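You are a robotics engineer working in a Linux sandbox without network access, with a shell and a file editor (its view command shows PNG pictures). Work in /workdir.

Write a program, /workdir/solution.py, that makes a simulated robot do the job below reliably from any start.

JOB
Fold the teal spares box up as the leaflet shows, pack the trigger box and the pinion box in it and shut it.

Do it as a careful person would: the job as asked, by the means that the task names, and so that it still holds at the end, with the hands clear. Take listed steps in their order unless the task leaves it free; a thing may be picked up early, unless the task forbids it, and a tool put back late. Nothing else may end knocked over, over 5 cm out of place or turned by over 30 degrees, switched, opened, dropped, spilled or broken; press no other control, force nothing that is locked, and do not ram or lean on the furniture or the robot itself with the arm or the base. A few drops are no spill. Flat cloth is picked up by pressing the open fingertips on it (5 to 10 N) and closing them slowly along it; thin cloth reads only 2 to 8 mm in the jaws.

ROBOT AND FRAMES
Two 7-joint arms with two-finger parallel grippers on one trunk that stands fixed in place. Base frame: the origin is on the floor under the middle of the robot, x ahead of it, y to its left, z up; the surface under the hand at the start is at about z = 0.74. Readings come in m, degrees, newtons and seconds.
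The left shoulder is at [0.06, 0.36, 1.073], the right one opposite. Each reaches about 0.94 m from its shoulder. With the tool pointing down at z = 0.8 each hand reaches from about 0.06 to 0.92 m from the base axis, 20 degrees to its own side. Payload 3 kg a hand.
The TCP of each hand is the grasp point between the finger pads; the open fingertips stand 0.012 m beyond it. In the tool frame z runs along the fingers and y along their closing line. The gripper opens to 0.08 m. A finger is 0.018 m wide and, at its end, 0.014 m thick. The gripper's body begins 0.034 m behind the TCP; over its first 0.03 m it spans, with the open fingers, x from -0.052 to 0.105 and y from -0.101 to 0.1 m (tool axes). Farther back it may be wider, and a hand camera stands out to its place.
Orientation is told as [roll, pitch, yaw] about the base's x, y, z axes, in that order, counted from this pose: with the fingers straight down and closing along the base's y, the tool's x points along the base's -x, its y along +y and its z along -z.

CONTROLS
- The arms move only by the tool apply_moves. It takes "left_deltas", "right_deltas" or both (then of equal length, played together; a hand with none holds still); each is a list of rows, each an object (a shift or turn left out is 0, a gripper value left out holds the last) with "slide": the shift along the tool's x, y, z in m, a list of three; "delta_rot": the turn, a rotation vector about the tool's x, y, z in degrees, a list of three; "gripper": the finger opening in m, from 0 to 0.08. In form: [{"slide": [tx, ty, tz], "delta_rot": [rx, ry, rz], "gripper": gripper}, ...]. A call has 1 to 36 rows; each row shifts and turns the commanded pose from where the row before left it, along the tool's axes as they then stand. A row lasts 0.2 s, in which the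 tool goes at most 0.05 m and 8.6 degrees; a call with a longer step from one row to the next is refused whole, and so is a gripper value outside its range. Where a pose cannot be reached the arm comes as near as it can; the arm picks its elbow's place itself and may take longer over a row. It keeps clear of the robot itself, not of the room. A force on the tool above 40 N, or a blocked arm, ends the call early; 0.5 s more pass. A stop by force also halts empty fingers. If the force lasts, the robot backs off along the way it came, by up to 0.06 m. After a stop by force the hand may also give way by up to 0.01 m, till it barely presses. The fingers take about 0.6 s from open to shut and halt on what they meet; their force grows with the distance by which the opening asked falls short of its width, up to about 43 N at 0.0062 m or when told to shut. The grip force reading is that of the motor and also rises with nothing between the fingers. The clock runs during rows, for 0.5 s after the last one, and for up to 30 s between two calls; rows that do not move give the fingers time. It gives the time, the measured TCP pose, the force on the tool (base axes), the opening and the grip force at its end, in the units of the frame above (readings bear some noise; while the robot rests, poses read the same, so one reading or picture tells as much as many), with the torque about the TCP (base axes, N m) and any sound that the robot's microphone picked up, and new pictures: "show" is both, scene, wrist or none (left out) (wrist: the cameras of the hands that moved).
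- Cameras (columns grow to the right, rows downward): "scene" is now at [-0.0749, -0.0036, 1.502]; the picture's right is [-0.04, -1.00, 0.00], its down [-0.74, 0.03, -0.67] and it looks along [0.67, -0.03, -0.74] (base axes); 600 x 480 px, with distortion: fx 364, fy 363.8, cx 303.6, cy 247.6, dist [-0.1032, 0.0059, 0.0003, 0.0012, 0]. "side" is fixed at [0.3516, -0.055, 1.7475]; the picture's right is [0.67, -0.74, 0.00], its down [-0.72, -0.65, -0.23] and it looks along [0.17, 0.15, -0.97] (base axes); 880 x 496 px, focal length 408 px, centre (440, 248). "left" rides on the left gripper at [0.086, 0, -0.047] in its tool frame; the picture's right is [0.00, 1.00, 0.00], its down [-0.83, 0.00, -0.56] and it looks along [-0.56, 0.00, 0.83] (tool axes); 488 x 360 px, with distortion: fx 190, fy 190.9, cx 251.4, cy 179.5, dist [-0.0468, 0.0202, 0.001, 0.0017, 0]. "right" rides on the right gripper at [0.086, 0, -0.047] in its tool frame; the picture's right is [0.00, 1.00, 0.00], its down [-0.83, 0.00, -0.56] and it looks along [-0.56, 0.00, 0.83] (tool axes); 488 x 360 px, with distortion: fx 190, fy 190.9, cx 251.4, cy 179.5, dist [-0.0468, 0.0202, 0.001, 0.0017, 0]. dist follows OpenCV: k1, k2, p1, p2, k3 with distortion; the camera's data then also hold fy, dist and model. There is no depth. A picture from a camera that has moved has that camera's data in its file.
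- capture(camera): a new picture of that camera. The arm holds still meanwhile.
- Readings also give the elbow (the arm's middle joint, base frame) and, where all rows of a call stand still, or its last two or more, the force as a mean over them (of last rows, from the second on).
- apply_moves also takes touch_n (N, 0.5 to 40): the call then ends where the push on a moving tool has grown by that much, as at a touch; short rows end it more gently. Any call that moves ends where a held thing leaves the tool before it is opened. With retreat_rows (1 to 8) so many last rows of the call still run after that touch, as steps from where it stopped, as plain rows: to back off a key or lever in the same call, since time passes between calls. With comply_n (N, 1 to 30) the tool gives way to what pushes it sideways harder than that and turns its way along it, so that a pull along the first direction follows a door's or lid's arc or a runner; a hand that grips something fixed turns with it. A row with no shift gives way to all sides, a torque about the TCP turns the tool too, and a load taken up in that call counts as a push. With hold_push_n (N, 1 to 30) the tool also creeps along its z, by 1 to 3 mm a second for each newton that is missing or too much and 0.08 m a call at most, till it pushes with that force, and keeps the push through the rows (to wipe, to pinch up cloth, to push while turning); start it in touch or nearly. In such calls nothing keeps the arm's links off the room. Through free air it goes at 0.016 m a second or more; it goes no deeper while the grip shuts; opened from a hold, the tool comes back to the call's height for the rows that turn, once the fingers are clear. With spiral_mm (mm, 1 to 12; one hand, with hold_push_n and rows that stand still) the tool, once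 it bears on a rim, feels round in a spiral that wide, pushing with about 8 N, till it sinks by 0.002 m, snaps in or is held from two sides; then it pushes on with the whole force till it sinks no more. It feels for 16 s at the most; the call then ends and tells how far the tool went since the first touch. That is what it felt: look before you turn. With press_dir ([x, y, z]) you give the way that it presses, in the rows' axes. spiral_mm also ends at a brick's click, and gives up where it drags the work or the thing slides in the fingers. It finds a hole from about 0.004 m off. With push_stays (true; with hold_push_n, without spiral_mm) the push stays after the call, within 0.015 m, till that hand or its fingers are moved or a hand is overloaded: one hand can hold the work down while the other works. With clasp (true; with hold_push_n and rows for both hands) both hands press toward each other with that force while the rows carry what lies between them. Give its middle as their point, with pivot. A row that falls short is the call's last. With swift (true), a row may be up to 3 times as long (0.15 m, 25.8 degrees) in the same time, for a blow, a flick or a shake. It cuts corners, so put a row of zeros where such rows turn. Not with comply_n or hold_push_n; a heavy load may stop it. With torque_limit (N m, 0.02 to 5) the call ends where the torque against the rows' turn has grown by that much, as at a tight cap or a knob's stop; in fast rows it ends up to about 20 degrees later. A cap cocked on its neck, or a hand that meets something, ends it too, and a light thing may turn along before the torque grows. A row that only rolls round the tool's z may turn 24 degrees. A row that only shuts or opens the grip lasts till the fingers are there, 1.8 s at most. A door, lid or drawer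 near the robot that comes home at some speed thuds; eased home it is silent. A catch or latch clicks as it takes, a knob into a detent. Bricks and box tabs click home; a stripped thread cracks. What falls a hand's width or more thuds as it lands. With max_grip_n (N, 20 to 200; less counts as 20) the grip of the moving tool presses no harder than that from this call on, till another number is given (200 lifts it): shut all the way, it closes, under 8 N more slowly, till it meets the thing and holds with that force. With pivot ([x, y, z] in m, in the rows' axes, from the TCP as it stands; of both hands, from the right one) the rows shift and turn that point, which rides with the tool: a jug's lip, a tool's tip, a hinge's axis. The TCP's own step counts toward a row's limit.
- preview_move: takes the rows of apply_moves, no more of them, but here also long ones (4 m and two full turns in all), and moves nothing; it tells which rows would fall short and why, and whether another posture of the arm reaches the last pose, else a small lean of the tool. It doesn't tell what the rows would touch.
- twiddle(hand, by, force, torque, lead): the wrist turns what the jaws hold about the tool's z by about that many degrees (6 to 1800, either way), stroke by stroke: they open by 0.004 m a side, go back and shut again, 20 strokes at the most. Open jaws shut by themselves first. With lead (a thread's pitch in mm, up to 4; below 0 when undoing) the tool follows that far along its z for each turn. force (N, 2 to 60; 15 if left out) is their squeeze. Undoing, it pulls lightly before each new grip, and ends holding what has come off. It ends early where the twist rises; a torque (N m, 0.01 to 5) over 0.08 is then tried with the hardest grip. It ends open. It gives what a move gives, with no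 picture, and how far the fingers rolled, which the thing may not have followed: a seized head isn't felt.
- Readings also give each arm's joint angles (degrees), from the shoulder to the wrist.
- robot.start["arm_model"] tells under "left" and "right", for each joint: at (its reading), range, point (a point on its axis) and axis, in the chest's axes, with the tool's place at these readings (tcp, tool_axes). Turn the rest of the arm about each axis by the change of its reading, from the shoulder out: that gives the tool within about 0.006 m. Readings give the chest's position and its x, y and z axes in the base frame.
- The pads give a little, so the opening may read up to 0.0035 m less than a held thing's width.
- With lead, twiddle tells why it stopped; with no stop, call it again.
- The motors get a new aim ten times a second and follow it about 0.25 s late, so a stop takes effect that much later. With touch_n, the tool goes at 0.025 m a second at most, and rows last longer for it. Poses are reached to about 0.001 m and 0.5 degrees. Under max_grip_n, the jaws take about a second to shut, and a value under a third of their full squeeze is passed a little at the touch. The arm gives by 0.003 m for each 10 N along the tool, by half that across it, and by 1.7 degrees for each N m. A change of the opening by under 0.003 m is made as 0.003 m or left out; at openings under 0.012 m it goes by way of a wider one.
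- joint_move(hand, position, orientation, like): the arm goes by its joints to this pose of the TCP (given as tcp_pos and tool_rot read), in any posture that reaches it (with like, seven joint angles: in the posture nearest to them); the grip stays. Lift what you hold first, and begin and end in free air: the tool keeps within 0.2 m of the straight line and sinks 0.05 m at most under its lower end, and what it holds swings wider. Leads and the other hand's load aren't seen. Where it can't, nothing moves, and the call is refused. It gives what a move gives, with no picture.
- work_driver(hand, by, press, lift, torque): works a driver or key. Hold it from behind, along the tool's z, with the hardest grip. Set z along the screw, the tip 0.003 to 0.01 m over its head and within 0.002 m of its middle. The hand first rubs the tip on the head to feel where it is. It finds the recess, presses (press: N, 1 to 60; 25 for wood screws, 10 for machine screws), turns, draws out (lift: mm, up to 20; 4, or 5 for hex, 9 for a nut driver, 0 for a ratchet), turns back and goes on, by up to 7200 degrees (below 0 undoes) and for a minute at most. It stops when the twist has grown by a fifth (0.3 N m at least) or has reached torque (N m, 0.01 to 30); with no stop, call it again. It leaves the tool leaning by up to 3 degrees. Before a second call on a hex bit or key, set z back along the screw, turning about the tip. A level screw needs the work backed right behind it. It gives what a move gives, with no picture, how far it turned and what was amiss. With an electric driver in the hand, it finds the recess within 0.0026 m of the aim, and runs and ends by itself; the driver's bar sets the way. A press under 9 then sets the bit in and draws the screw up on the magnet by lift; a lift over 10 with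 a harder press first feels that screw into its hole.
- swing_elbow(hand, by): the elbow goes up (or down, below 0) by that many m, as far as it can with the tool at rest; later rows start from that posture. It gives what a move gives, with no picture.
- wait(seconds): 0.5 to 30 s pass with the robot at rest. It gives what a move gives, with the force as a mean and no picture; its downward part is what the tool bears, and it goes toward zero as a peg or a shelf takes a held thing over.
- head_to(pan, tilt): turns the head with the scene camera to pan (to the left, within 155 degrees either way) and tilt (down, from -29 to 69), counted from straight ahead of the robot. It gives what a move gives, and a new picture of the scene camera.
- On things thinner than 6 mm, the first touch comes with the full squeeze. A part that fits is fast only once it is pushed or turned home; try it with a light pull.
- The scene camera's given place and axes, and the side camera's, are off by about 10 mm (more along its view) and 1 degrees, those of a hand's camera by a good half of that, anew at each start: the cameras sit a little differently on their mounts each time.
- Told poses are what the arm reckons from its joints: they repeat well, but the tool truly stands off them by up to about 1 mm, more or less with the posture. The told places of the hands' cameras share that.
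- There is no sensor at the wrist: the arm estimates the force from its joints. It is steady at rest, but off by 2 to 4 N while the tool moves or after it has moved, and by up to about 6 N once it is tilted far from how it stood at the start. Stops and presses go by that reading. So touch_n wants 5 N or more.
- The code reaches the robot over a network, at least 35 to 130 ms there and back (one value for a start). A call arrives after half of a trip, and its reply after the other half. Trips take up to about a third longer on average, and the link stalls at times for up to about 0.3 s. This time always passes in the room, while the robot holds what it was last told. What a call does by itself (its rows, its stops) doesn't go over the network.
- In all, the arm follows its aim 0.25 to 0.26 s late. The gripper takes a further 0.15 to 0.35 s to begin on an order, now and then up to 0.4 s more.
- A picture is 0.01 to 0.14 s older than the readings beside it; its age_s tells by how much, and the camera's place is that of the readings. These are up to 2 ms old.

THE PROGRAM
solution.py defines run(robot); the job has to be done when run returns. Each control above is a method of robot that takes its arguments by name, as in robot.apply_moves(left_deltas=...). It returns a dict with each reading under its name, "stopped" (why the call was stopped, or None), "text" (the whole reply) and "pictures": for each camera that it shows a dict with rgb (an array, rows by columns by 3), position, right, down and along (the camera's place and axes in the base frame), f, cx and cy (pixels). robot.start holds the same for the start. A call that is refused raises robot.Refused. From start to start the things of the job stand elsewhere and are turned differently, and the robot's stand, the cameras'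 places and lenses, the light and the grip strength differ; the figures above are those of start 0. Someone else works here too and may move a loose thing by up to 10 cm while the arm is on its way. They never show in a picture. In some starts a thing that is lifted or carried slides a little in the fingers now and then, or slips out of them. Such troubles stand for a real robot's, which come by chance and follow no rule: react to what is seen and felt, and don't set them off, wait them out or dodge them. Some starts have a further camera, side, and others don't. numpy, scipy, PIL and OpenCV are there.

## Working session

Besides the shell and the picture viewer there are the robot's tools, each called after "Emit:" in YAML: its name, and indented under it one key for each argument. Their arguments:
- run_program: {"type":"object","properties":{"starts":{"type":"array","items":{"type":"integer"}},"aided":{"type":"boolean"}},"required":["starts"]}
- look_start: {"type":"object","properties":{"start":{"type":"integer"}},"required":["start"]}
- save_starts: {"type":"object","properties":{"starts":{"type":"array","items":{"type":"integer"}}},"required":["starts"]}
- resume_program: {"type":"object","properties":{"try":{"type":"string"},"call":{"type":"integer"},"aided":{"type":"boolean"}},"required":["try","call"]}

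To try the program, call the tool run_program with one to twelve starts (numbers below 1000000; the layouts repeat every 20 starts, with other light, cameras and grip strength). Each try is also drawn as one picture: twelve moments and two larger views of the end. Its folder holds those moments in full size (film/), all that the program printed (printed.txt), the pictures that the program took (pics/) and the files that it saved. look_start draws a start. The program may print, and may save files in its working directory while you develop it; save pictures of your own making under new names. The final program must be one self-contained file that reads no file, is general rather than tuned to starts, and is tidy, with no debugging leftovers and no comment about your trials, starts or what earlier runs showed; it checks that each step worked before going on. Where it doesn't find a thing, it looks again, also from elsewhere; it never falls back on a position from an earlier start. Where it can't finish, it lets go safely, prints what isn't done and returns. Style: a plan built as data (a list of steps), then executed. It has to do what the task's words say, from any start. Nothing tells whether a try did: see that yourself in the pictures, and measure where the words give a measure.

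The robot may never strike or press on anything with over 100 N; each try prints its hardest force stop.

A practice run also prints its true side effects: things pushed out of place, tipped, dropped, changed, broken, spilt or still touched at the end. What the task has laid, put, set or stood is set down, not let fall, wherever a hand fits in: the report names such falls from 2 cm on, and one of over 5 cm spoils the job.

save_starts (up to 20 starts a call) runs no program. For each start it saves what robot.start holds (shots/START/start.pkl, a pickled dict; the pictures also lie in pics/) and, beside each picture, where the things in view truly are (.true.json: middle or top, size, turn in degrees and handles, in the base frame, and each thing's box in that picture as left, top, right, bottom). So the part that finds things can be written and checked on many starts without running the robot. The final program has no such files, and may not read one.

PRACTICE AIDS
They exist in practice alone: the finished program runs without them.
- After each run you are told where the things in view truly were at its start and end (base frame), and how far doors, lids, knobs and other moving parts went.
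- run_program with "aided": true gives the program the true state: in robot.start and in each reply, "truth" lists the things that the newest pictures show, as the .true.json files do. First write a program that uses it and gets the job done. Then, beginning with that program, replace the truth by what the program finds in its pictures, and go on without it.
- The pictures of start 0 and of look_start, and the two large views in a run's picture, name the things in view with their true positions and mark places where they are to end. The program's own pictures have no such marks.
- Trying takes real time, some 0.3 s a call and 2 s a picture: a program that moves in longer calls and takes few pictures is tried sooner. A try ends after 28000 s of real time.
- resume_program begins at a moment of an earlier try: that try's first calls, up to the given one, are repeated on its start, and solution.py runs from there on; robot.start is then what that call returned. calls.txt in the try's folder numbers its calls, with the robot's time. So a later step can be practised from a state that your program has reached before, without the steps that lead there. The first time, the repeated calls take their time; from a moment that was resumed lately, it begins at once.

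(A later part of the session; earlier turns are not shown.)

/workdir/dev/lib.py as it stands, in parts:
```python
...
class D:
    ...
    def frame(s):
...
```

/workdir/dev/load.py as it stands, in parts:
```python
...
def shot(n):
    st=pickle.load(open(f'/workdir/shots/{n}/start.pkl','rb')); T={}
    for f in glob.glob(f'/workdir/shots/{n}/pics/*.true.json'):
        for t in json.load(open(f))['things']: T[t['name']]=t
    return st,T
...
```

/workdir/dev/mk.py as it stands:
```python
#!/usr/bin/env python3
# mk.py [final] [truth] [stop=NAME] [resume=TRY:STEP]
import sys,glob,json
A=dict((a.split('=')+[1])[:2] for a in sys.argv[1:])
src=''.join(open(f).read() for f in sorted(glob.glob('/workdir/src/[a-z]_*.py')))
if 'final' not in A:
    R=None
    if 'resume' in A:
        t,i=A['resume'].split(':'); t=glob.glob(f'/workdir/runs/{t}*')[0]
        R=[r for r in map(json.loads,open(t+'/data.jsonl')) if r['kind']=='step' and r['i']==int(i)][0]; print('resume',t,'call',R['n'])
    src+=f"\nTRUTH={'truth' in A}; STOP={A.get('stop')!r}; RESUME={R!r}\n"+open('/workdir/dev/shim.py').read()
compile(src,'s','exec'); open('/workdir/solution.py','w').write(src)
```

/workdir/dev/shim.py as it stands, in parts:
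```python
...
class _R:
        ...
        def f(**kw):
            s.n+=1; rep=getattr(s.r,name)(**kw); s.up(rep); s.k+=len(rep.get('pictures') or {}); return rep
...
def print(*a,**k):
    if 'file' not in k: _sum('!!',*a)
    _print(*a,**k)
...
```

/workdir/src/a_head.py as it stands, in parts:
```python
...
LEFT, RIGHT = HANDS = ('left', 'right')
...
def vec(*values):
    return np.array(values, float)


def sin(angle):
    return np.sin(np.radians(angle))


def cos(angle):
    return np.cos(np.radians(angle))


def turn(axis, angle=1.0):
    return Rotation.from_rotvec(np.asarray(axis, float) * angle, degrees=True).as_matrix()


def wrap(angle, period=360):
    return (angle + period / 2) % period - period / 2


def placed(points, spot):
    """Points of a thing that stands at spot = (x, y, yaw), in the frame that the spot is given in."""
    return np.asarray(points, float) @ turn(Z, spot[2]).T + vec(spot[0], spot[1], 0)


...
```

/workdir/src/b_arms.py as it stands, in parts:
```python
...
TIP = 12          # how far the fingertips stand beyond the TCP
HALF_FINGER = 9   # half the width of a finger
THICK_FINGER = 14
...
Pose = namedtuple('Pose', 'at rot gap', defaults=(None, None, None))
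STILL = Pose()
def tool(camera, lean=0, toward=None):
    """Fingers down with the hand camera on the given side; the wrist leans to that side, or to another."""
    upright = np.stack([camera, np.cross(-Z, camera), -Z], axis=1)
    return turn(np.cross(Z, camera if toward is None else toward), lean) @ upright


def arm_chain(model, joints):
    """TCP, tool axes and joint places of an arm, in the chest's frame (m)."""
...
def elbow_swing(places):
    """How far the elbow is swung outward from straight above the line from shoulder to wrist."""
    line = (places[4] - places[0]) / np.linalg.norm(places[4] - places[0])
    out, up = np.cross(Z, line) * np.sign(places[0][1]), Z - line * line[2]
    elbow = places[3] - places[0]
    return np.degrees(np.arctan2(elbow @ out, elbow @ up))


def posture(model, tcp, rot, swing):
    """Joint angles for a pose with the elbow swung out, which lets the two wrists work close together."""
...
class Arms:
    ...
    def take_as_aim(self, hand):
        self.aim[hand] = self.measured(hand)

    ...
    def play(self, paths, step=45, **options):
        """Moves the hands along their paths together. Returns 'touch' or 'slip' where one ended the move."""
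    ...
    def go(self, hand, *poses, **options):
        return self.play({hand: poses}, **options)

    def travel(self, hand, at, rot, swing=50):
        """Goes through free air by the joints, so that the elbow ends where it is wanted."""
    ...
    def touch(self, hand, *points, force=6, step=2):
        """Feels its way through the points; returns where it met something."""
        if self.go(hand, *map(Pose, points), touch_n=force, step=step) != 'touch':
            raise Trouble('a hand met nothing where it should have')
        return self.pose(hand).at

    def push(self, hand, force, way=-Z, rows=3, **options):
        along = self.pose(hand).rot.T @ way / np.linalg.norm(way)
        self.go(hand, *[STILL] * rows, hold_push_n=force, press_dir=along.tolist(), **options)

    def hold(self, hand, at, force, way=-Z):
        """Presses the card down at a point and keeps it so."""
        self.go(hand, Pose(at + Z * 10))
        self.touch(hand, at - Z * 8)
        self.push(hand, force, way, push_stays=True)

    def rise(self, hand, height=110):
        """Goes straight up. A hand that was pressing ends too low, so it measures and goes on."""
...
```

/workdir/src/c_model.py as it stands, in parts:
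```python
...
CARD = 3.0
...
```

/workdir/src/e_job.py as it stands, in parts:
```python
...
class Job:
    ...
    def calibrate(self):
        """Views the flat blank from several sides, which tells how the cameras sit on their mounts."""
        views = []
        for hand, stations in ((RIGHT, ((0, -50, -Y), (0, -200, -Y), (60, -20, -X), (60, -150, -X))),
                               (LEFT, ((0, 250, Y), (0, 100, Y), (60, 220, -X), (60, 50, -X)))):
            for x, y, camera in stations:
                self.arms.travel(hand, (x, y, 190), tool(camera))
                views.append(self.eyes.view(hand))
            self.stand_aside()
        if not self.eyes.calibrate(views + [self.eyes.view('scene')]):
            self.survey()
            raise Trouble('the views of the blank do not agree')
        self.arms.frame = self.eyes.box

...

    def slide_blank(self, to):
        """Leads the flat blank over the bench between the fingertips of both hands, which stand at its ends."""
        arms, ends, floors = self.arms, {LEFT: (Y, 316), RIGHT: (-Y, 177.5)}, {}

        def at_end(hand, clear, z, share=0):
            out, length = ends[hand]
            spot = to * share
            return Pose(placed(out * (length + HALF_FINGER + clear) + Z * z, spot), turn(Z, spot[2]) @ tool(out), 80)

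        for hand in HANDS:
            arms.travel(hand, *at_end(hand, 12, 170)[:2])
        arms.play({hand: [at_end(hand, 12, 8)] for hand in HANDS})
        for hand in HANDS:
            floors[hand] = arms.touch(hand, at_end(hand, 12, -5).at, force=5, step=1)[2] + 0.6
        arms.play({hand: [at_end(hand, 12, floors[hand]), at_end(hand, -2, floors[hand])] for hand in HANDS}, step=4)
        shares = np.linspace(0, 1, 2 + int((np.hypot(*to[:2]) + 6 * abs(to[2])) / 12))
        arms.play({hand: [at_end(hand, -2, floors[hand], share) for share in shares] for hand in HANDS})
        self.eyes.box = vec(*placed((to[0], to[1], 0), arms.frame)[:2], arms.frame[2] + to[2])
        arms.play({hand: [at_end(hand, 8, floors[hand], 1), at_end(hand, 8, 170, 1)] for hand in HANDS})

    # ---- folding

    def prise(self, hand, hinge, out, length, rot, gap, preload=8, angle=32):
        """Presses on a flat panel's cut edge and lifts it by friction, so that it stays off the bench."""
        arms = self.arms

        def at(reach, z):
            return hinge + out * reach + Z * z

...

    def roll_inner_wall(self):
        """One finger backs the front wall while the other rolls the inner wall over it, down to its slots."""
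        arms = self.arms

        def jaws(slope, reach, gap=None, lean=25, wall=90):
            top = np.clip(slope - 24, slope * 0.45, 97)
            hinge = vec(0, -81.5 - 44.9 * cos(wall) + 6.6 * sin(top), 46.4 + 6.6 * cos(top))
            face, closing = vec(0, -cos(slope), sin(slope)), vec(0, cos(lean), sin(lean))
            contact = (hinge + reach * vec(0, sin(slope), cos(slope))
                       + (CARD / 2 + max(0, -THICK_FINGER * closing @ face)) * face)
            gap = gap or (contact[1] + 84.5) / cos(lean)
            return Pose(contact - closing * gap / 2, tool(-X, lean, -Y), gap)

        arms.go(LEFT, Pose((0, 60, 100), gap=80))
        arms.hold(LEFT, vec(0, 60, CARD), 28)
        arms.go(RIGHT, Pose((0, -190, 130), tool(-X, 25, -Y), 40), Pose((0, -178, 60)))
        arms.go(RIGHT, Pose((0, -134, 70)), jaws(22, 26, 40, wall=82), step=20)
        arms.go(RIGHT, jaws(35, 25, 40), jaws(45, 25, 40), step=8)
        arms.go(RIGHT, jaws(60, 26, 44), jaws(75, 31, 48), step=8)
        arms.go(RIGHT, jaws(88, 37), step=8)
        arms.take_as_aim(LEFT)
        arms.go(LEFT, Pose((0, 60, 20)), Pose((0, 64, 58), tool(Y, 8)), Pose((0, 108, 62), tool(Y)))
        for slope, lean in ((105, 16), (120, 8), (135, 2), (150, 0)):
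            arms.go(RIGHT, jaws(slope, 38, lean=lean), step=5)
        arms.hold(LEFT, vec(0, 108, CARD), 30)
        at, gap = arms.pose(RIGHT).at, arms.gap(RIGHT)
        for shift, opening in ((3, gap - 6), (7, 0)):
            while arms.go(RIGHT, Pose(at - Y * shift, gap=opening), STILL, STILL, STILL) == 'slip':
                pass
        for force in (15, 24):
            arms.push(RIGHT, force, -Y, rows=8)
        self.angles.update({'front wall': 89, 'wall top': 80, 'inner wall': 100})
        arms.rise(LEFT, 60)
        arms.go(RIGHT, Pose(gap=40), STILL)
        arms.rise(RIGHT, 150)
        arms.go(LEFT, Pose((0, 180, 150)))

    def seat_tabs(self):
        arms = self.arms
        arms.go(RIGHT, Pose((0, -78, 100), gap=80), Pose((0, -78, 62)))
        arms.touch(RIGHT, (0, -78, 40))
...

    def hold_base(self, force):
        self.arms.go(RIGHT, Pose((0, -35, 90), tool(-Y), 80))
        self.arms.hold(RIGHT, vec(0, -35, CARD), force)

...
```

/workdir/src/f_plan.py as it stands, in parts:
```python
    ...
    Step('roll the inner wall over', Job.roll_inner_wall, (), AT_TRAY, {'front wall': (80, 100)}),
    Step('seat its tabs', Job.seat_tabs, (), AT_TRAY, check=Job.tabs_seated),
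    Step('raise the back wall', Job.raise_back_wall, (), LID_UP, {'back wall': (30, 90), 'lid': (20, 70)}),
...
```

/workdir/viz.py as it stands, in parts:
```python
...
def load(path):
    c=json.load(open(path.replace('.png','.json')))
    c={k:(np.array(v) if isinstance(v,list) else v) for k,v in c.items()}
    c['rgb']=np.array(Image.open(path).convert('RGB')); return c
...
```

```bash
cd /workdir
cat dev/load.py; python3 - <<'E'
exec(open('/workdir/dev/load.py').read())
import pickle
st=pickle.load(open('/workdir/shots/2/start.pkl','rb'))
m=st['arm_model']['left']; print(np.round(m['range']))
for box,y in (((487,170,28),337),((575,183,33),337),((508,80,9),337),((508,80,9),380)):
  for sw in (50,25,0):
    at=placed((0,y,170),box)+Z*740; rot=turn(Z,box[2])@tool(Y)
    tcp=(at-rot[:,2]*TIP)/1000-st['chest position']
    q=posture(m,tcp,rot,sw); p,a,pl=arm_chain(m,q)
    print(box,y,sw,np.round(q),np.round((p-tcp)*1000),round(elbow_swing(pl)))
E
```

```text
import glob,pickle,json,numpy as np,cv2,sys
from PIL import Image
src=''.join(open(f).read() for f in sorted(glob.glob('/workdir/src/[a-d]_*.py')))
exec(compile(src,'src','exec'))
class Fake:
    def __init__(s,pics): s.pics=pics
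    def capture(s,camera): return {'pictures':s.pics}
def shot(n):
    st=pickle.load(open(f'/workdir/shots/{n}/start.pkl','rb')); T={}
    for f in glob.glob(f'/workdir/shots/{n}/pics/*.true.json'):
        for t in json.load(open(f))['things']: T[t['name']]=t
    return st,T
def pic(path):
    c=json.load(open(path.replace('.png','.json'))); c['rgb']=np.array(Image.open(path).convert('RGB')); return c
def tile(ims,cols,out):
    ims=list(ims)
    while len(ims)%cols: ims.append(ims[0]*0)
    Image.fromarray(np.vstack([np.hstack(ims[i:i+cols]) for i in range(0,len(ims),cols)]).clip(0,255).astype('uint8')).save(out)
[[-164.  164.]
 [ -99.   99.]
 [-164.  164.]
 [   6.  174.]
 [-164.  164.]
 [ -33.  179.]
 [-209.  119.]]
(487, 170, 28) 337 50 [-151.   56.  116.  170.  -59.   61.  -43.] [-0.  0.  0.] 50
(487, 170, 28) 337 25 [-156.   47.  122.  170.  -51.   54.  -49.] [2. 1. 0.] 40
(487, 170, 28) 337 0 [-160.   42.  128.  170.  -44.   50.  -53.] [4. 1. 0.] 33
(575, 183, 33) 337 50 [-132.   52.  106.  159.  -61.   60.  -32.] [-0.  0. -0.] 50
(575, 183, 33) 337 25 [-149.   30.  124.  162.  -38.   42.  -48.] [-0. -0. -0.] 25
(575, 183, 33) 337 0 [-160.   24.  137.  163.  -27.   38.  -55.] [ 0. -0. -0.] 17
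(508, 80, 9) 337 50 [-111.   50.   99.  150.  -61.   60.  -46.] [-0. -0. -0.] 50
(508, 80, 9) 337 25 [-121.   26.  109.  153.  -38.   42.  -61.] [ 0.  0. -0.] 25
(508, 80, 9) 337 0 [-160.   12.  151.  155.  -10.   35.  -82.] [ 0. -0. -0.] 6
(508, 80, 9) 380 50 [-117.   50.   99.  150.  -61.   60.  -52.] [-0.  0.  0.] 50
(508, 80, 9) 380 25 [-127.   26.  109.  153.  -38.   42.  -67.] [-0.  0.  0.] 25
(508, 80, 9) 380 0 [-160.   12.  144.  155.  -12.   35.  -86.] [ 0. -0. -0.] 7
```

```bash
cd /workdir && python3 - <<'E'
exec(open('/workdir/dev/load.py').read())
for n in range(20):
    st,T=shot(n); b=T['teal spares box']; box=(b['centre'][0]*1000,b['centre'][1]*1000,wrap(b['yaw'],180))
    e=placed((0,337,0),box); f=placed((0,-198,0),box)
    print(n,np.round(box),'L',np.round(e[:2]),round(np.hypot(e[0]-60,e[1]-360)),'R',np.round(f[:2]),round(np.hypot(f[0]-60,f[1]+360)))
E
```

```text
0 [639.  81.  34.] L [451. 360.] 391 R [750. -83.] 743
1 [552. 228.  40.] L [335. 486.] 303 R [679.  76.] 758
2 [487. 170.  28.] L [329. 468.] 290 R [580.  -5.] 630
3 [487. 151.  34.] L [299. 430.] 249 R [598. -13.] 640
4 [438. 151.  -6.] L [473. 486.] 432 R [417. -46.] 476
5 [450.  83.  -6.] L [485. 418.] 429 R [ 429. -114.] 444
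6 [479.  28.  12.] L [409. 358.] 349 R [ 520. -166.] 500
7 [457. 115.  20.] L [342. 432.] 291 R [525. -71.] 547
8 [447.  72. -11.] L [511. 403.] 453 R [ 409. -122.] 422
9 [469.   8.  -8.] L [516. 342.] 456 R [ 441. -188.] 418
10 [463.  72.  15.] L [376. 398.] 318 R [ 514. -119.] 514
11 [509. 161.  -5.] L [538. 497.] 498 R [492. -36.] 540
12 [480.  99.   9.] L [427. 432.] 374 R [511. -97.] 522
13 [518.  62.   1.] L [512. 399.] 454 R [ 521. -136.] 513
14 [518.  91.   9.] L [465. 424.] 410 R [ 549. -105.] 552
15 [504.  52.  13.] L [428. 380.] 369 R [ 549. -141.] 535
16 [477. 153.  25.] L [335. 458.] 292 R [561. -26.] 602
17 [575. 183.  33.] L [391. 466.] 348 R [683.  17.] 728
18 [551. 158.  20.] L [436. 475.] 393 R [619. -28.] 650
19 [583. 124.  -1.] L [589. 461.] 538 R [580. -74.] 593
```

```bash
cd /workdir && python3 - <<'E'
p='src/e_job.py'; s=open(p).read()
a=s.index("    def slide_blank(self, to):"); b=s.index("    # ---- folding")
s=s[:a]+'''    def slide_blank(self, to):
        """Leads the flat blank over the bench between the fingertips of both hands, which stand at its ends."""
        arms, floors = self.arms, {}
        ends = {LEFT: Pose(vec(20, 316 + THICK_FINGER, 0), tool(-X, 25, X), 0),
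                RIGHT: Pose(vec(0, -177.5 - HALF_FINGER, 0), tool(-Y), 80)}

        def at_end(hand, clear, z, share=0):
            at, rot, gap = ends[hand]
            return Pose(placed(at + Y * clear * np.sign(at[1]) + Z * z, to * share), turn(Z, to[2] * share) @ rot, gap)

        for hand in HANDS:
            arms.travel(hand, *at_end(hand, 12, 150)[:2])
        arms.play({hand: [at_end(hand, 12, 12)] for hand in HANDS})
        for hand in HANDS:
            floors[hand] = arms.touch(hand, at_end(hand, 12, -5).at, force=5, step=1)[2] + 0.6
        arms.play({hand: [at_end(hand, clear, floors[hand]) for clear in (12, -1.3)] for hand in HANDS}, step=4)
        shares = np.linspace(0, 1, 2 + int((np.hypot(*to[:2]) + 6 * abs(to[2])) / 12))
        arms.play({hand: [at_end(hand, -1.3, floors[hand], share) for share in shares] for hand in HANDS})
        self.eyes.box = vec(*placed((to[0], to[1], 0), arms.frame)[:2], arms.frame[2] + to[2])
        arms.play({hand: [at_end(hand, 8, z, 1) for z in (floors[hand], 170)] for hand in HANDS})
        arms.go(LEFT, Pose(gap=80))

'''+s[b:]
s=s.replace("(LEFT, ((0, 250, Y), (0, 100, Y), (60, 220, -X), (60, 50, -X)))","(LEFT, ((40, 220, Y), (20, 100, Y), (80, 200, -X), (60, 50, -X)))")
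a=s.index("    def roll_inner_wall(self):"); b=s.index("    def hold_base(self")
s=s[:a]+'''    def roll_inner_wall(self):
        """One finger backs the front wall while the other rolls the inner wall over it, down to its slots."""
        arms = self.arms

        def jaws(slope, reach, gap=None, lean=25, wall=89):
            top = np.clip(slope - 24, slope * 0.45, 97)
            hinge = vec(0, -81.5 - 44.9 * cos(wall) + 6.6 * sin(top), 46.4 + 6.6 * cos(top))
            face, closing = vec(0, -cos(slope), sin(slope)), vec(0, cos(lean), sin(lean))
            contact = (hinge + reach * vec(0, sin(slope), cos(slope))
                       + (CARD / 2 + max(0, -THICK_FINGER * closing @ face)) * face)
            gap = gap or (contact[1] + 84.5) / cos(lean)
            return Pose(contact - closing * gap / 2, tool(-X, lean, -Y), gap)

        def steadily(*poses):
            for pose in poses:
                while arms.go(RIGHT, pose, STILL, step=5) == 'slip':
                    pass

        arms.go(LEFT, Pose((0, 108, 100), gap=80))
        arms.hold(LEFT, vec(0, 108, CARD), 25)
        if self.angles['inner wall'] < 40:
            arms.go(RIGHT, Pose((0, -190, 130), tool(-X, 25, -Y), 40), Pose((0, -178, 60)))
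            arms.go(RIGHT, Pose((0, -134, 70)), jaws(22, 26, 40, wall=82), step=20)
            arms.go(RIGHT, jaws(35, 25, 40), jaws(45, 25, 40), step=8)
            arms.go(RIGHT, jaws(60, 26, 44), jaws(68, 40, 52), jaws(72, 37, 52, wall=88), step=8)
            arms.go(RIGHT, jaws(88, 37, wall=88), step=8)
            steadily(jaws(105, 37, lean=16))
        else:
            arms.go(RIGHT, Pose((0, -110, 130), tool(-X, 30, -Y), 80), Pose((0, -110, 42)))
            arms.go(RIGHT, Pose((0, -53, 42)), step=8)
        self.angles.update({'wall top': 56, 'inner wall': 58})
        steadily(jaws(120, 38, lean=8), jaws(135, 38, lean=2), jaws(148, 38, lean=0))
        steadily(*[Pose((0, -83.5 + gap / 2, z), gap=gap) for gap, z in ((24, 16), (19, 18), (14, 20), (9, 22))])
        clicks = arms.clicks
        steadily(Pose((0, -78.5, 22), tool(-X, 20, X)))
        arms.touch(RIGHT, (0, -78.5, 4), force=12)
        for force in (20, 30):
            arms.push(RIGHT, force, rows=8)
        self.angles.update({'front wall': 89, 'wall top': 90, 'inner wall': 90})
        arms.take_as_aim(RIGHT)
        arms.go(RIGHT, Pose((0, -78, 22), gap=30), STILL, Pose((0, -62, 24), gap=80), STILL)
        arms.rise(RIGHT, 150)
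        arms.rise(LEFT, 150)

    def seat_tabs(self):
        arms = self.arms
        arms.go(RIGHT, Pose((0, -78, 100), gap=80), Pose((0, -78, 62)))
        arms.touch(RIGHT, (0, -78, 40))
        for force in (10, 20, 30):
            arms.push(RIGHT, force, rows=8)
        arms.rise(RIGHT, 150)

    def tabs_seated(self):
        return self.arms.clicks > 0

'''+s[b:]
open(p,'w').write(s)
E
python3 dev/mk.py resume=063_start8:9 stop=raise\ the\ back
```

```text
resume /workdir/runs/063_start8 call 177
```

```bash
cd /workdir && python3 - <<'E'
p='src/e_job.py'; s=open(p).read()
s=s.replace('''        arms.go(LEFT, Pose((0, 108, 100), gap=80))
        arms.hold(LEFT, vec(0, 108, CARD), 25)
        if self''','''        arms.go(LEFT, Pose((0, 60, 100), gap=80))
        arms.hold(LEFT, vec(0, 60, CARD), 28)
        if self''')
s=s.replace('''            steadily(jaws(105, 37, lean=16))
''','')
s=s.replace('''        steadily(jaws(120, 38, lean=8),''','''        arms.take_as_aim(LEFT)
        arms.go(LEFT, Pose((0, 60, 20)), Pose((0, 64, 62), tool(Y, 8)), Pose((0, 108, 66), tool(Y)))
        arms.hold(LEFT, vec(0, 108, CARD), 25)
        steadily(jaws(105, 37, lean=16), jaws(120, 38, lean=8),''')
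open(p,'w').write(s)
E
python3 dev/mk.py resume=063_start8:9 stop=raise\ the\ back
```

```text
resume /workdir/runs/063_start8 call 177
```

Emit:
resume_program:
  try: "063_start8"
  call: 177
  aided: true

```text
start 8: the program ran to its end; ended at 453 s after 100 calls; force stops 0; side effects: none; picture: runs/064_start8/film.png
truly, at the start (base frame, m): teal spares box middle [0.447, 0.072, 0.741], turned -11.0 degrees; trigger box middle [0.687, -0.098, 0.754], turned -43.0 degrees; teal spares box inside top [0.448, 0.074, 0.743], turned -11.0 degrees; pinion box middle [0.533, -0.199, 0.756], turned -24.0 degrees; box leaflet middle [0.792, 0.195, 0.873], turned -66.0 degrees; teal spares box right lid wing middle [0.589, 0.255, 0.741], turned to 0.0 degrees (shut 90.0, open 0.0); teal spares box lid middle [0.486, 0.272, 0.741], turned to 0.0 degrees (shut 90.0, open 0.0); teal spares box right back ear middle [0.579, 0.152, 0.741], turned to 0.0 degrees (shut 90.0, open 0.0); teal spares box lid flap middle [0.504, 0.365, 0.741], turned to 0.0 degrees (shut 90.0, open 0.0); teal spares box right front ear middle [0.539, -0.054, 0.741], turned to -0.0 degrees (shut 90.0, open 0.0); teal spares box inner wall middle [0.417, -0.08, 0.741], turned to 0.0 degrees (shut 90.0, open 0.0); teal spares box back wall middle [0.467, 0.175, 0.741], turned to -0.0 degrees (shut 90.0, open 0.0); teal spares box wall top middle [0.422, -0.055, 0.741], turned to -0.0 degrees (shut 90.0, open 0.0); teal spares box front wall middle [0.427, -0.03, 0.741], turned to -0.0 degrees (shut 90.0, open 0.0); teal spares box left lid wing middle [0.384, 0.295, 0.741], turned to 0.0 degrees (shut 90.0, open 0.0); teal spares box right side middle [0.559, 0.051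, 0.741], turned to 0.0 degrees (shut 90.0, open 0.0)
truly, at the end (base frame, m): teal spares box middle [0.488, 0.102, 0.742], turned 14.0 degrees; trigger box middle [0.662, -0.251, 0.754], turned 13.0 degrees; teal spares box inside top [0.487, 0.104, 0.743], turned 14.0 degrees; pinion box middle [0.533, -0.199, 0.756], turned -24.0 degrees; teal spares box lid flap middle [0.416, 0.391, 0.741], turned to -0.0 degrees (shut 90.0, open 0.0); teal spares box lid middle [0.438, 0.299, 0.742], turned to 0.0 degrees (shut 90.0, open 0.0); teal spares box right lid wing middle [0.539, 0.327, 0.742], turned to 0.1 degrees (shut 90.0, open 0.0); red gasket middle [0.556, -0.541, 0.751], turned -81.0 degrees; teal spares box left lid wing middle [0.337, 0.277, 0.742], turned to 0.1 degrees (shut 90.0, open 0.0); teal spares box right back ear middle [0.534, 0.198, 0.766], turned to 81.5 degrees (shut 90.0, open 0.0); teal spares box back wall middle [0.462, 0.203, 0.742], turned to -0.1 degrees (shut 90.0, open 0.0); teal spares box left back ear middle [0.404, 0.164, 0.765], turned to 85.3 degrees (shut 90.0, open 0.0); brass ring gear middle [0.579, -0.686, 0.745], turned -91.0 degrees; teal spacer ring middle [0.71, -0.517, 0.744], turned -87.0 degrees; teal spares box right side middle [0.578, 0.125, 0.764], turned to 85.8 degrees (shut 90.0, open 0.0); teal spares box left side middle [0.398, 0.08, 0.764], turned to 88.6 degrees (shut 90.0, open 0.0)
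truly, parts that move: teal spares box right lid wing turns from 90 (shut) to 0 (open) degrees: 0 at the start, 0 to 0.1 on the way, 0.1 at the end; teal spares box lid turns from 90 (shut) to 0 (open) degrees: 0 at the start, -0.2 to 0.4 on the way, 0 at the end; teal spares box right back ear turns from 90 (shut) to 0 (open) degrees: 0 at the start, -30.2 to 140.3 on the way, 81.5 at the end; teal spares box lid flap turns from 90 (shut) to 0 (open) degrees: 0 at the start, 0 to 0 on the way, -0 at the end; teal spares box right front ear turns from 90 (shut) to 0 (open) degrees: -0 at the start, -30.2 to 141.4 on the way, 84.1 at the end; teal spares box inner wall turns from 90 (shut) to 0 (open) degrees: 0 at the start, 0 to 110.5 on the way, 63.1 at the end; teal spares box back wall turns from 90 (shut) to 0 (open) degrees: -0 at the start, -0.1 to 5.4 on the way, -0.1 at the end; teal spares box wall top turns from 90 (shut) to 0 (open) degrees: -0 at the start, -0 to 97.6 on the way, 43.5 at the end
Could not roll the inner wall over: the result does not look right
Not done: roll the inner wall over, seat its tabs, raise the back wall, lay the lid back, fold the far wing, fold the near wing, fold the flap, stand the lid up, pack the trigger box, pack the pinion box, shut the lid, press the lid level
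```

```bash
cd /workdir && cat > dev/lg.sh <<'E'
#!/bin/bash
# lg.sh RUN [from-pattern] [n] : compact log
d=$(ls -d /workdir/runs/$1* | head -1)
awk -v p="$2" 'p==""||$0~p{f=1} f' $d/log.txt | sed -E "s/ (${DROP:-FBE|NBE})-?[0-9]+//g; s/ t0 / /; s/roll_inner_wall|raise_back_wall|raise_front_wall|lay_lid_back|stand_lid_up|leave_back_wall//; s/-0([ )])/0\1/g; s/  +/ /g; s/\(the readings.*//; s/; the commanded.*//" | cut -c1-${W:-190} | head -${3:-60}
E
chmod +x dev/lg.sh; dev/lg.sh $(ls runs | tail -1) "" 45
```

```text
## 9 @177 roll the inner wall over
[178] :948 l(-1 61 99) F(-1 1 0) g80 b(0 -1 0) FS82 NS87 FFE82 NFE85 FW50 WT4 IW12 
[179] :949 l(-1 61 12) F(0 -2 1) g80 b(0 -1 0) FS82 NS87 FFE82 NFE85 FW50 WT4 IW12 
[180] :949 l(0 62 3) F(-1 -1 1) g80 b(0 -1 0) FS82 NS87 FFE82 NFE85 FW50 WT4 IW12 TOUCH
[181] :949 l(0 61 2) F(-4 7 28) g80 b(0 -2 0) FS82 NS87 FFE82 NFE85 FW50 WT4 IW12 
[182] :951 l(0 60 2) F(-3 5 27) g80 r(-1 -178 60) F(-2 0 1) g40 b(0 -2 0) FS82 NS87 FFE82 NFE85 FW50 WT4 IW12 
[183] :952 l(0 60 2) F(-3 5 28) g80 r(0 -106 73) F(-1 -2 -1) g40 b(0 -2 0) FS82 NS86 FFE89 NFE89 FW88 WT5 IW14 
[184] :953 l(0 60 2) F(-3 5 28) g80 r(0 -87 66) F(0 -5 1) g39 b(0 -2 0) FS82 NS86 FFE92 NFE95 FW91 WT16 IW26 
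[185] :954 l(0 60 2) F(-3 5 28) g80 r(0 -66 55) F(1 1 5) g53 b(0 -2 0) FS82 NS86 FFE95 NFE96 FW91 WT40 IW29 
[186] :955 l(0 60 2) F(-3 5 28) g80 r(0 -62 44) F(-1 -1 5) g49 b(0 -2 0) FS83 NS86 FFE97 NFE94 FW91 WT55 IW30 
[187] :961 l(-1 109 56) F(-2 -1 0) g80 b(0 -1 0) FS83 NS86 FFE97 NFE94 FW91 WT58 IW28 
[188] :962 l(-1 107 13) F(-2 -1 -1) g80 b(1 -1 0) FS84 NS86 FFE97 NFE94 FW91 WT59 IW27 
[189] :962 l(-1 107 3) F(-1 0 1) g80 b(1 -1 0) FS84 NS86 FFE97 NFE94 FW91 WT58 IW26 TOUCH
[190] :962 l(-1 107 3) F(-5 6 24) g80 b(1 -1 0) FS84 NS86 FFE97 NFE94 FW91 WT58 IW25 
[191] steadily:945 l(0 107 3) F(-5 5 24) g80 r(1 -61 36) F(0 -1 5) g46 b(1 -1 0) FS87 NS87 FFE96 NFE95 FW91 WT71 IW30 
[192] steadily:945 l(0 107 3) F(-5 5 24) g80 r(0 -64 24) F(-2 -1 4) g42 b(1 -1 0) FS90 NS90 FFE92 NFE92 FW89 WT93 IW30 
[193] steadily:945 l(0 107 3) F(-5 6 24) g80 r(0 -67 20) F(0 0 7) g36 b(1 -1 0) FS90 NS90 FFE90 NFE90 FW88 WT98 IW38 
[194] steadily:945 l(0 107 3) F(-5 6 24) g80 r(0 -70 15) F(0 0 8) g29 b(1 -1 0) FS90 NS90 FFE90 NFE90 FW89 WT98 IW51 
[195] steadily:945 l(0 107 3) F(-5 5 24) g80 r(0 -73 15) F(2 0 2) g24 b(1 -1 0) FS90 NS90 FFE90 NFE90 FW89 WT97 IW58 
[196] steadily:945 l(0 107 3) F(-3 3 23) g80 r(0 -74 17) F(2 2 1) g22 b(1 -1 0) t1 FS90 NS90 FFE90 NFE90 FW89 WT96 IW62 BW1 
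[197] steadily:945 l(0 107 3) F(-3 2 23) g80 r(0 -74 20) F(1 6 -1) g21 b(1 -1 0) t2 FS90 NS90 FFE90 NFE90 FW89 WT93 IW66 BW2 
[198] steadily:945 l(0 104 2) F(-2 -2 24) g80 r(-1 -77 22) F(0 9 -1) g18 b(0 -4 -1) t2 FS90 NS90 FFE90 NFE90 FW88 WT86 IW78 BW2 
[199] steadily:945 l(0 104 2) F(-4 -1 26) g80 r(0 -80 22) F(-2 4 2) g16 b(1 -4 0) t1 FS90 NS90 FFE90 NFE90 FW89 WT78 IW89 BW1 
[200] :967 l(0 104 2) F(-3 -1 26) g80 r(-1 -80 20) F(-2 3 2) g15 b(1 -4 0) FS89 NS90 FFE90 NFE90 FW89 WT77 IW92 TOUCH
[201] :969 l(0 104 2) F(-3 -1 26) g80 r(1 -80 17) F(-6 1 17) g14 b(1 -4 0) FS89 NS90 FFE90 NFE90 FW90 WT72 IW100 
[202] :969 l(0 104 2) F(-3 -1 26) g80 r(3 -80 10) F(-6 -2 30) g15 b(1 -4 0) FS89 NS90 FFE90 NFE90 FW90 WT72 IW100 
[203] :972 l(0 104 2) F(-3 -3 26) g80 r(-2 -63 12) F(-2 -2 2) g80 b(0 -4 0) FS88 NS89 FFE87 NFE88 FW64 WT59 IW59 
[204] :973 l(0 104 2) F(-3 0 26) g80 r(-3 -64 150) F(0 0 0) g80 b(0 -4 0) FS87 NS89 FFE85 NFE88 FW52 WT54 IW56 
[205] :974 l(0 107 141) F(-1 -1 -2) g80 b(0 -4 0) FS87 NS89 FFE85 NFE86 FW52 WT54 IW56 
[206] :974 l(0 106 150) F(-1 0 -1) g80 b(0 -4 0) FS87 NS89 FFE85 NFE86 FW52 WT54 IW56 
[207] T inspect:744 r(0 -130 169) F(-1 1 0) g80 b(0 -4 0) FS87 NS89 FFE85 NFE86 FW52 WT54 IW56 
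[208] T inspect:745 l(-1 201 170) F(0 0 1) g80 b(0 -4 -1) FS87 NS89 FFE85 NFE86 FW52 WT54 IW56 
## look True 0.82 err (0.6 0.9 0.5) FFE77/85 FW51/52 WT90/54 IW90/56
[212] :948 l(0 60 100) F(-2 0 0) g80 b(-1 -1 0) FS87 NS89 FFE85 NFE86 FW52 WT54 IW56 
[213] :949 l(-1 60 13) F(-2 0 1) g80 b(-1 -1 0) FS87 NS89 FFE85 NFE86 FW52 WT54 IW56 
[214] :949 l(-1 60 3) F(-2 1 1) g80 b(-1 -1 0) FS87 NS89 FFE85 NFE86 FW52 WT54 IW56 TOUCH
[215] :949 l(-1 60 2) F(-5 7 26) g80 b(-1 -1 0) FS87 NS89 FFE85 NFE86 FW52 WT54 IW56 
[216] :957 l(0 60 2) F(-5 7 29) g80 r(-1 -110 41) F(0 0 2) g80 b(0 -2 0) FS87 NS89 FFE85 NFE86 FW52 WT54 IW56 
[217] :958 l(0 60 2) F(-5 7 29) g80 r(-1 -54 42) F(-1 -6 1) g80 b(0 -2 0) FS86 NS88 FFE88 NFE89 FW79 WT54 IW56 
[218] :961 l(0 108 56) F(-1 -2 0) g80 b(-1 14 0) FS86 NS88 FFE84 NFE86 FW54 WT54 IW56 
[219] :962 l(0 108 13) F(-1 1 -1) g80 b(0 15 -1) FS87 NS88 FFE85 NFE86 FW53 WT54 IW56 
[220] :962 l(0 108 3) F(-2 0 1) g80 b(0 15 -1) FS86 NS87 FFE85 NFE85 FW53 WT54 IW56 TOUCH
[221] :962 l(0 108 2) F(-5 6 23) g80 b(0 15 -1) FS86 NS87 FFE85 NFE85 FW53 WT54 IW56 
[222] steadily:945 l(0 107 2) F(-5 4 26) g80 r(-1 -60 34) F(0 2 1) g45 b(0 14 -1) FS87 NS87 FFE87 NFE87 FW67 WT39 IW79 STOP stopped in row 5 (right hand): the held thing left the tool
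[223] steadily:945 l(0 107 2) F(-5 4 25) g80 r(-1 -60 33) F(-1 6 3) g44 b(0 14 -1) FS87 NS87 FFE87 NFE87 FW67 WT38 IW80 
```

```bash
cd /workdir
python3 - <<'E'
p='src/e_job.py'; s=open(p).read()
a=s.index("        arms.go(LEFT, Pose((0, 60, 100), gap=80))\n        arms.hold(LEFT, vec(0, 60, CARD), 28)"); b=s.index("    def seat_tabs(self")
s=s[:a]+'''        if self.angles['inner wall'] < 40:
            arms.go(LEFT, Pose((0, 60, 100), gap=80))
            arms.hold(LEFT, vec(0, 60, CARD), 28)
            arms.go(RIGHT, Pose((0, -190, 130), tool(-X, 25, -Y), 40), Pose((0, -178, 60)))
            arms.go(RIGHT, Pose((0, -134, 70)), jaws(22, 26, 40, wall=82), step=20)
            arms.go(RIGHT, jaws(35, 25, 40), jaws(45, 25, 40), step=8)
            arms.go(RIGHT, jaws(60, 26, 44), jaws(68, 40, 52), jaws(72, 37, 52, wall=88), step=8)
            arms.go(RIGHT, jaws(88, 37, wall=88), step=8)
            arms.take_as_aim(LEFT)
            arms.go(LEFT, Pose((0, 60, 20)), Pose((0, 64, 62), tool(Y, 8)), Pose((0, 108, 66), tool(Y)))
            arms.hold(LEFT, vec(0, 108, CARD), 30)
        else:
            arms.go(LEFT, Pose((0, 108, 100), gap=80))
            arms.hold(LEFT, vec(0, 108, CARD), 30)
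            arms.go(RIGHT, Pose((0, -110, 130), tool(-X, 30, -Y), 80), Pose((0, -110, 42)))
            arms.go(RIGHT, Pose((0, -53, 42)), step=8)
        self.angles.update({'wall top': 56, 'inner wall': 58})
        steadily(jaws(105, 37, lean=16), jaws(120, 38, lean=8), jaws(135, 39, lean=2), jaws(150, 41, lean=0))
        steadily(*[Pose((0, -83.5 + max(gap, 9) / 2, z), gap=gap) for gap, z in ((26, 7.5), (18, 6.5), (0, 6.5))])
        for force in (12, 20, 28):
            if arms.gap(RIGHT) > 9.7:
                arms.push(RIGHT, force, -Y, rows=8)
        steadily(Pose((0, -78.5, 6.5)))
        arms.push(RIGHT, 25, rows=5)
        arms.go(RIGHT, Pose(rot=tool(-X, 7, X)), Pose(rot=tool(-X, 14, X)), Pose(rot=tool(-X, 20, X)), *[STILL] * 5,
                hold_push_n=30)
        self.angles.update({'front wall': 89, 'wall top': 90, 'inner wall': 90})
        arms.go(RIGHT, Pose((0, -78, 20), gap=30), STILL, Pose((0, -62, 24), gap=80), STILL)
        arms.rise(RIGHT, 150)
        arms.rise(LEFT, 150)

'''+s[b:]
open(p,'w').write(s)
E
python3 dev/mk.py resume=063_start8:9 stop=raise\ the\ back
```

```text
resume /workdir/runs/063_start8 call 177
```

Emit:
resume_program:
  try: "063_start8"
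  call: 177
  aided: true

```text
start 8: the program ran to its end; ended at 376 s after 47 calls; force stops 1, the hardest at 45 N; side effects: none; picture: runs/065_start8/film.png
truly, at the start (base frame, m): teal spares box middle [0.447, 0.072, 0.741], turned -11.0 degrees; trigger box middle [0.687, -0.098, 0.754], turned -43.0 degrees; teal spares box inside top [0.448, 0.074, 0.743], turned -11.0 degrees; pinion box middle [0.533, -0.199, 0.756], turned -24.0 degrees; box leaflet middle [0.792, 0.195, 0.873], turned -66.0 degrees; teal spares box right lid wing middle [0.589, 0.255, 0.741], turned to 0.0 degrees (shut 90.0, open 0.0); teal spares box lid middle [0.486, 0.272, 0.741], turned to 0.0 degrees (shut 90.0, open 0.0); teal spares box right back ear middle [0.579, 0.152, 0.741], turned to 0.0 degrees (shut 90.0, open 0.0); teal spares box lid flap middle [0.504, 0.365, 0.741], turned to 0.0 degrees (shut 90.0, open 0.0); teal spares box right front ear middle [0.539, -0.054, 0.741], turned to -0.0 degrees (shut 90.0, open 0.0); teal spares box inner wall middle [0.417, -0.08, 0.741], turned to 0.0 degrees (shut 90.0, open 0.0); teal spares box back wall middle [0.467, 0.175, 0.741], turned to -0.0 degrees (shut 90.0, open 0.0); teal spares box wall top middle [0.422, -0.055, 0.741], turned to -0.0 degrees (shut 90.0, open 0.0); teal spares box front wall middle [0.427, -0.03, 0.741], turned to -0.0 degrees (shut 90.0, open 0.0); teal spares box left lid wing middle [0.384, 0.295, 0.741], turned to 0.0 degrees (shut 90.0, open 0.0); teal spares box right side middle [0.559, 0.051, 0.741], turned to 0.0 degrees (shut 90.0, open 0.0)
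truly, at the end (base frame, m): teal spares box middle [0.488, 0.079, 0.742], turned 13.0 degrees; trigger box middle [0.662, -0.251, 0.754], turned 13.0 degrees; teal spares box inside top [0.488, 0.081, 0.743], turned 13.0 degrees; pinion box middle [0.533, -0.199, 0.756], turned -24.0 degrees; teal spares box wall top middle [0.506, 0.003, 0.787], turned to 90.6 degrees (shut 90.0, open 0.0); teal spares box front wall middle [0.507, 0.0, 0.764], turned to 89.3 degrees (shut 90.0, open 0.0); teal spares box inner wall middle [0.505, 0.007, 0.764], turned to 88.5 degrees (shut 90.0, open 0.0); teal spares box right front ear middle [0.567, 0.018, 0.764], turned to 89.6 degrees (shut 90.0, open 0.0); teal spares box left front ear middle [0.445, -0.012, 0.764], turned to 89.6 degrees (shut 90.0, open 0.0); teal spares box lid middle [0.441, 0.277, 0.742], turned to 0.0 degrees (shut 90.0, open 0.0); teal spares box lid flap middle [0.419, 0.369, 0.741], turned to -0.0 degrees (shut 90.0, open 0.0); teal spares box back wall middle [0.464, 0.181, 0.742], turned to -0.0 degrees (shut 90.0, open 0.0); teal spares box left lid wing middle [0.339, 0.256, 0.742], turned to 0.4 degrees (shut 90.0, open 0.0); teal spares box right lid wing middle [0.542, 0.304, 0.742], turned to 0.1 degrees (shut 90.0, open 0.0); teal spares box right back ear middle [0.534, 0.174, 0.764], turned to 81.2 degrees (shut 90.0, open 0.0); teal spares box left back ear middle [0.405, 0.142, 0.764], turned to 85.1 degrees (shut 90.0, open 0.0)
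truly, parts that move: teal spares box right lid wing turns from 90 (shut) to 0 (open) degrees: 0 at the start, 0 to 0.1 on the way, 0.1 at the end; teal spares box lid turns from 90 (shut) to 0 (open) degrees: 0 at the start, -0.2 to 0.4 on the way, 0 at the end; teal spares box right back ear turns from 90 (shut) to 0 (open) degrees: 0 at the start, 0 to 81.4 on the way, 81.2 at the end; teal spares box lid flap turns from 90 (shut) to 0 (open) degrees: 0 at the start, 0 to 0 on the way, -0 at the end; teal spares box right front ear turns from 90 (shut) to 0 (open) degrees: -0 at the start, -0 to 97.4 on the way, 89.6 at the end; teal spares box inner wall turns from 90 (shut) to 0 (open) degrees: 0 at the start, 0 to 108.5 on the way, 88.5 at the end; teal spares box back wall turns from 90 (shut) to 0 (open) degrees: -0 at the start, -0.1 to 0.9 on the way, -0 at the end; teal spares box wall top turns from 90 (shut) to 0 (open) degrees: -0 at the start, -0 to 97.5 on the way, 90.6 at the end
roll the inner wall over: stopped in row 3 (right hand): the force on the tool passed its limit at 45 N (the readings are from after the stop); the commanded pose is now the measured one
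```

```bash
cd /workdir && DROP="FBE|NBE|FFE|NFE" dev/lg.sh $(ls runs | tail -1) "^.191" 32 | sed -E 's/l\([^)]*\) F\([^)]*\) g80 r/r/'
```

```text
[191] steadily:945 r(0 -62 36) F(0 -1 6) g47 b(0 -1 0) FS87 NS87 FW91 WT71 IW30 
[192] steadily:945 r(0 -63 28) F(-2 1 4) g43 b(0 -1 0) FS89 NS89 FW90 WT88 IW30 
[193] steadily:945 r(0 -66 19) F(0 2 6) g38 b(0 -1 0) FS90 NS90 FW89 WT98 IW37 
[194] steadily:945 r(0 -69 11) F(0 2 6) g31 b(0 -1 0) FS90 NS90 FW89 WT98 IW51 
[195] steadily:945 r(0 -70 6) F(-1 2 1) g27 b(0 -1 0) t1 FS90 NS90 FW88 WT96 IW59 STOP stopped in row 2 (right hand): the held thing left the tool
[196] steadily:945 r(0 -70 7) F(1 0 1) g27 b(0 -1 0) t1 FS90 NS90 FW88 WT97 IW60 BW1 
[197] steadily:945 r(0 -73 7) F(-1 4 2) g22 b(0 -1 0) t1 FS90 NS90 FW88 WT89 IW73 BW1 
[198] steadily:945 r(-1 -78 7) F(-1 4 2) g15 b(0 -2 0) FS90 NS90 FW89 WT72 IW100 
[199] :969 r(-1 -82 6) F(0 13 1) g9 b(0 -3 0) FS90 NS90 FW90 WT72 IW108 
[200] steadily:945 r(-1 -82 6) F(-3 5 1) g9 b(0 -3 0) FS90 NS90 FW90 WT72 IW108 
[201] :971 r(0 -82 3) F(-9 1 22) g9 CLICKCLICK b(0 -3 0) FS90 NS90 FW90 WT80 IW100 heard: click, click
[202] :972 r(1 -82 4) F(1 0 2) g9 b(1 -4 0) FS90 NS90 FW90 WT91 IW90 STOP stopped in row 3 (right hand): the force on the tool passed its limit at 45 N 
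## !! roll the inner wall over: stopped in row 3 (right hand): the force on the tool passed its limit at 45 N 
[203] let_go:1149 l(1 105 2) F(1 0 6) g80 b(0 -4 0) FS90 NS90 FW90 WT91 IW90 
[204] let_go:1150 l(1 105 169) F(0 -1 -3) g80 b(0 -4 0) FS90 NS90 FW90 WT91 IW90 
[205] let_go:1149 r(1 -82 4) F(0 -1 4) g19 b(0 -3 0) FS90 NS90 FW89 WT89 IW90 
[206] let_go:1150 r(2 -81 169) F(-1 0 -1) g19 b(0 -3 0) FS90 NS90 FW89 WT89 IW90 
[207] stand_aside:706 r(420 -429 281) F(-1 1 0) g80 b(488 80 13) FS90 NS90 FW89 WT89 IW90 
[208] T inspect:744 r(0 -130 170) F(-1 -1 0) g80 b(0 -3 0) FS90 NS90 FW89 WT89 IW90 
[209] T inspect:745 l(0 200 170) F(-1 0 0) g80 b(0 -3 -1) FS90 NS90 FW89 WT89 IW90 
## look True 0.91 err (-0.0 1.2 0.6)/90 FW89/89 WT56/89 IW58/90
## 10 @212 seat its tabs
[213] seat_tabs:981 r(0 -78 62) F(-2 0 3) g80 b(0 -1 0) FS90 NS90 FW89 WT89 IW90 
[214] seat_tabs:982 r(0 -78 48) F(-1 0 3) g80 b(0 -1 0) FS90 NS90 FW89 WT89 IW90 TOUCH
[215] seat_tabs:984 r(0 -78 48) F(-1 1 9) g80 b(0 -1 0) FS90 NS90 FW89 WT89 IW90 
[216] seat_tabs:984 r(0 -77 48) F(-4 0 20) g80 b(0 -1 0) FS90 NS90 FW90 WT90 IW90 
[217] seat_tabs:984 r(0 -77 47) F(-7 -3 32) g80 b(0 -1 0) FS90 NS90 FW91 WT90 IW89 
[218] seat_tabs:985 r(0 -78 138) F(-1 1 0) g80 b(0 -1 0) FS90 NS90 FW89 WT91 IW88 
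[219] seat_tabs:985 r(0 -79 150) F(-1 0 -1) g80 b(0 -1 0) FS90 NS90 FW89 WT91 IW88 
[220] T inspect:744 r(0 -129 170) F(0 0 0) g80 b(0 -1 -1) FS90 NS90 FW89 WT91 IW88 
[221] T inspect:745 l(1 201 170) F(-2 0 -1) g80 b(0 -1 -1) FS90 NS90 FW89 WT91 IW88 
## look True 0.91 err (-0.4 0.9 0.6)/90 WT56/91 IW58/88
```

```bash
cd /workdir
python3 - <<'E'
p='src/e_job.py'; s=open(p).read()
s=s.replace('''        arms.push(RIGHT, 25, rows=5)
        arms.go(RIGHT, Pose(rot=tool(-X, 7, X)), Pose(rot=tool(-X, 14, X)), Pose(rot=tool(-X, 20, X)), *[STILL] * 5,
                hold_push_n=30)
''','''        arms.push(RIGHT, 25, rows=6)
        if arms.clicks == clicks:
            arms.go(RIGHT, *[Pose(rot=tool(-X, lean, X)) for lean in np.linspace(1, 16, 14)], hold_push_n=24)
''')
s=s.replace('''        arms = self.arms

        def jaws(''','''        arms, clicks = self.arms, self.arms.clicks

        def jaws(''')
s=s.replace('''            arms.push(RIGHT, force, rows=8)
        arms.rise(RIGHT, 150)

    def tabs_seated(self):
        return self.arms.clicks > 0
''','''            arms.push(RIGHT, force, rows=8)
        self.angles.update({'wall top': 90, 'inner wall': 90})
        arms.rise(RIGHT, 150)
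''')
s=s.replace("for force in (10, 20, 30):","for force in (10, 20, 27):")
open(p,'w').write(s)
p='src/f_plan.py'; s=open(p).read()
s=s.replace("AT_TRAY, check=Job.tabs_seated)","AT_TRAY, {'front wall': (85, 95)})")
open(p,'w').write(s)
E
python3 dev/mk.py resume=065_start8:10
```

```text
resume /workdir/runs/065_start8 call 212
```

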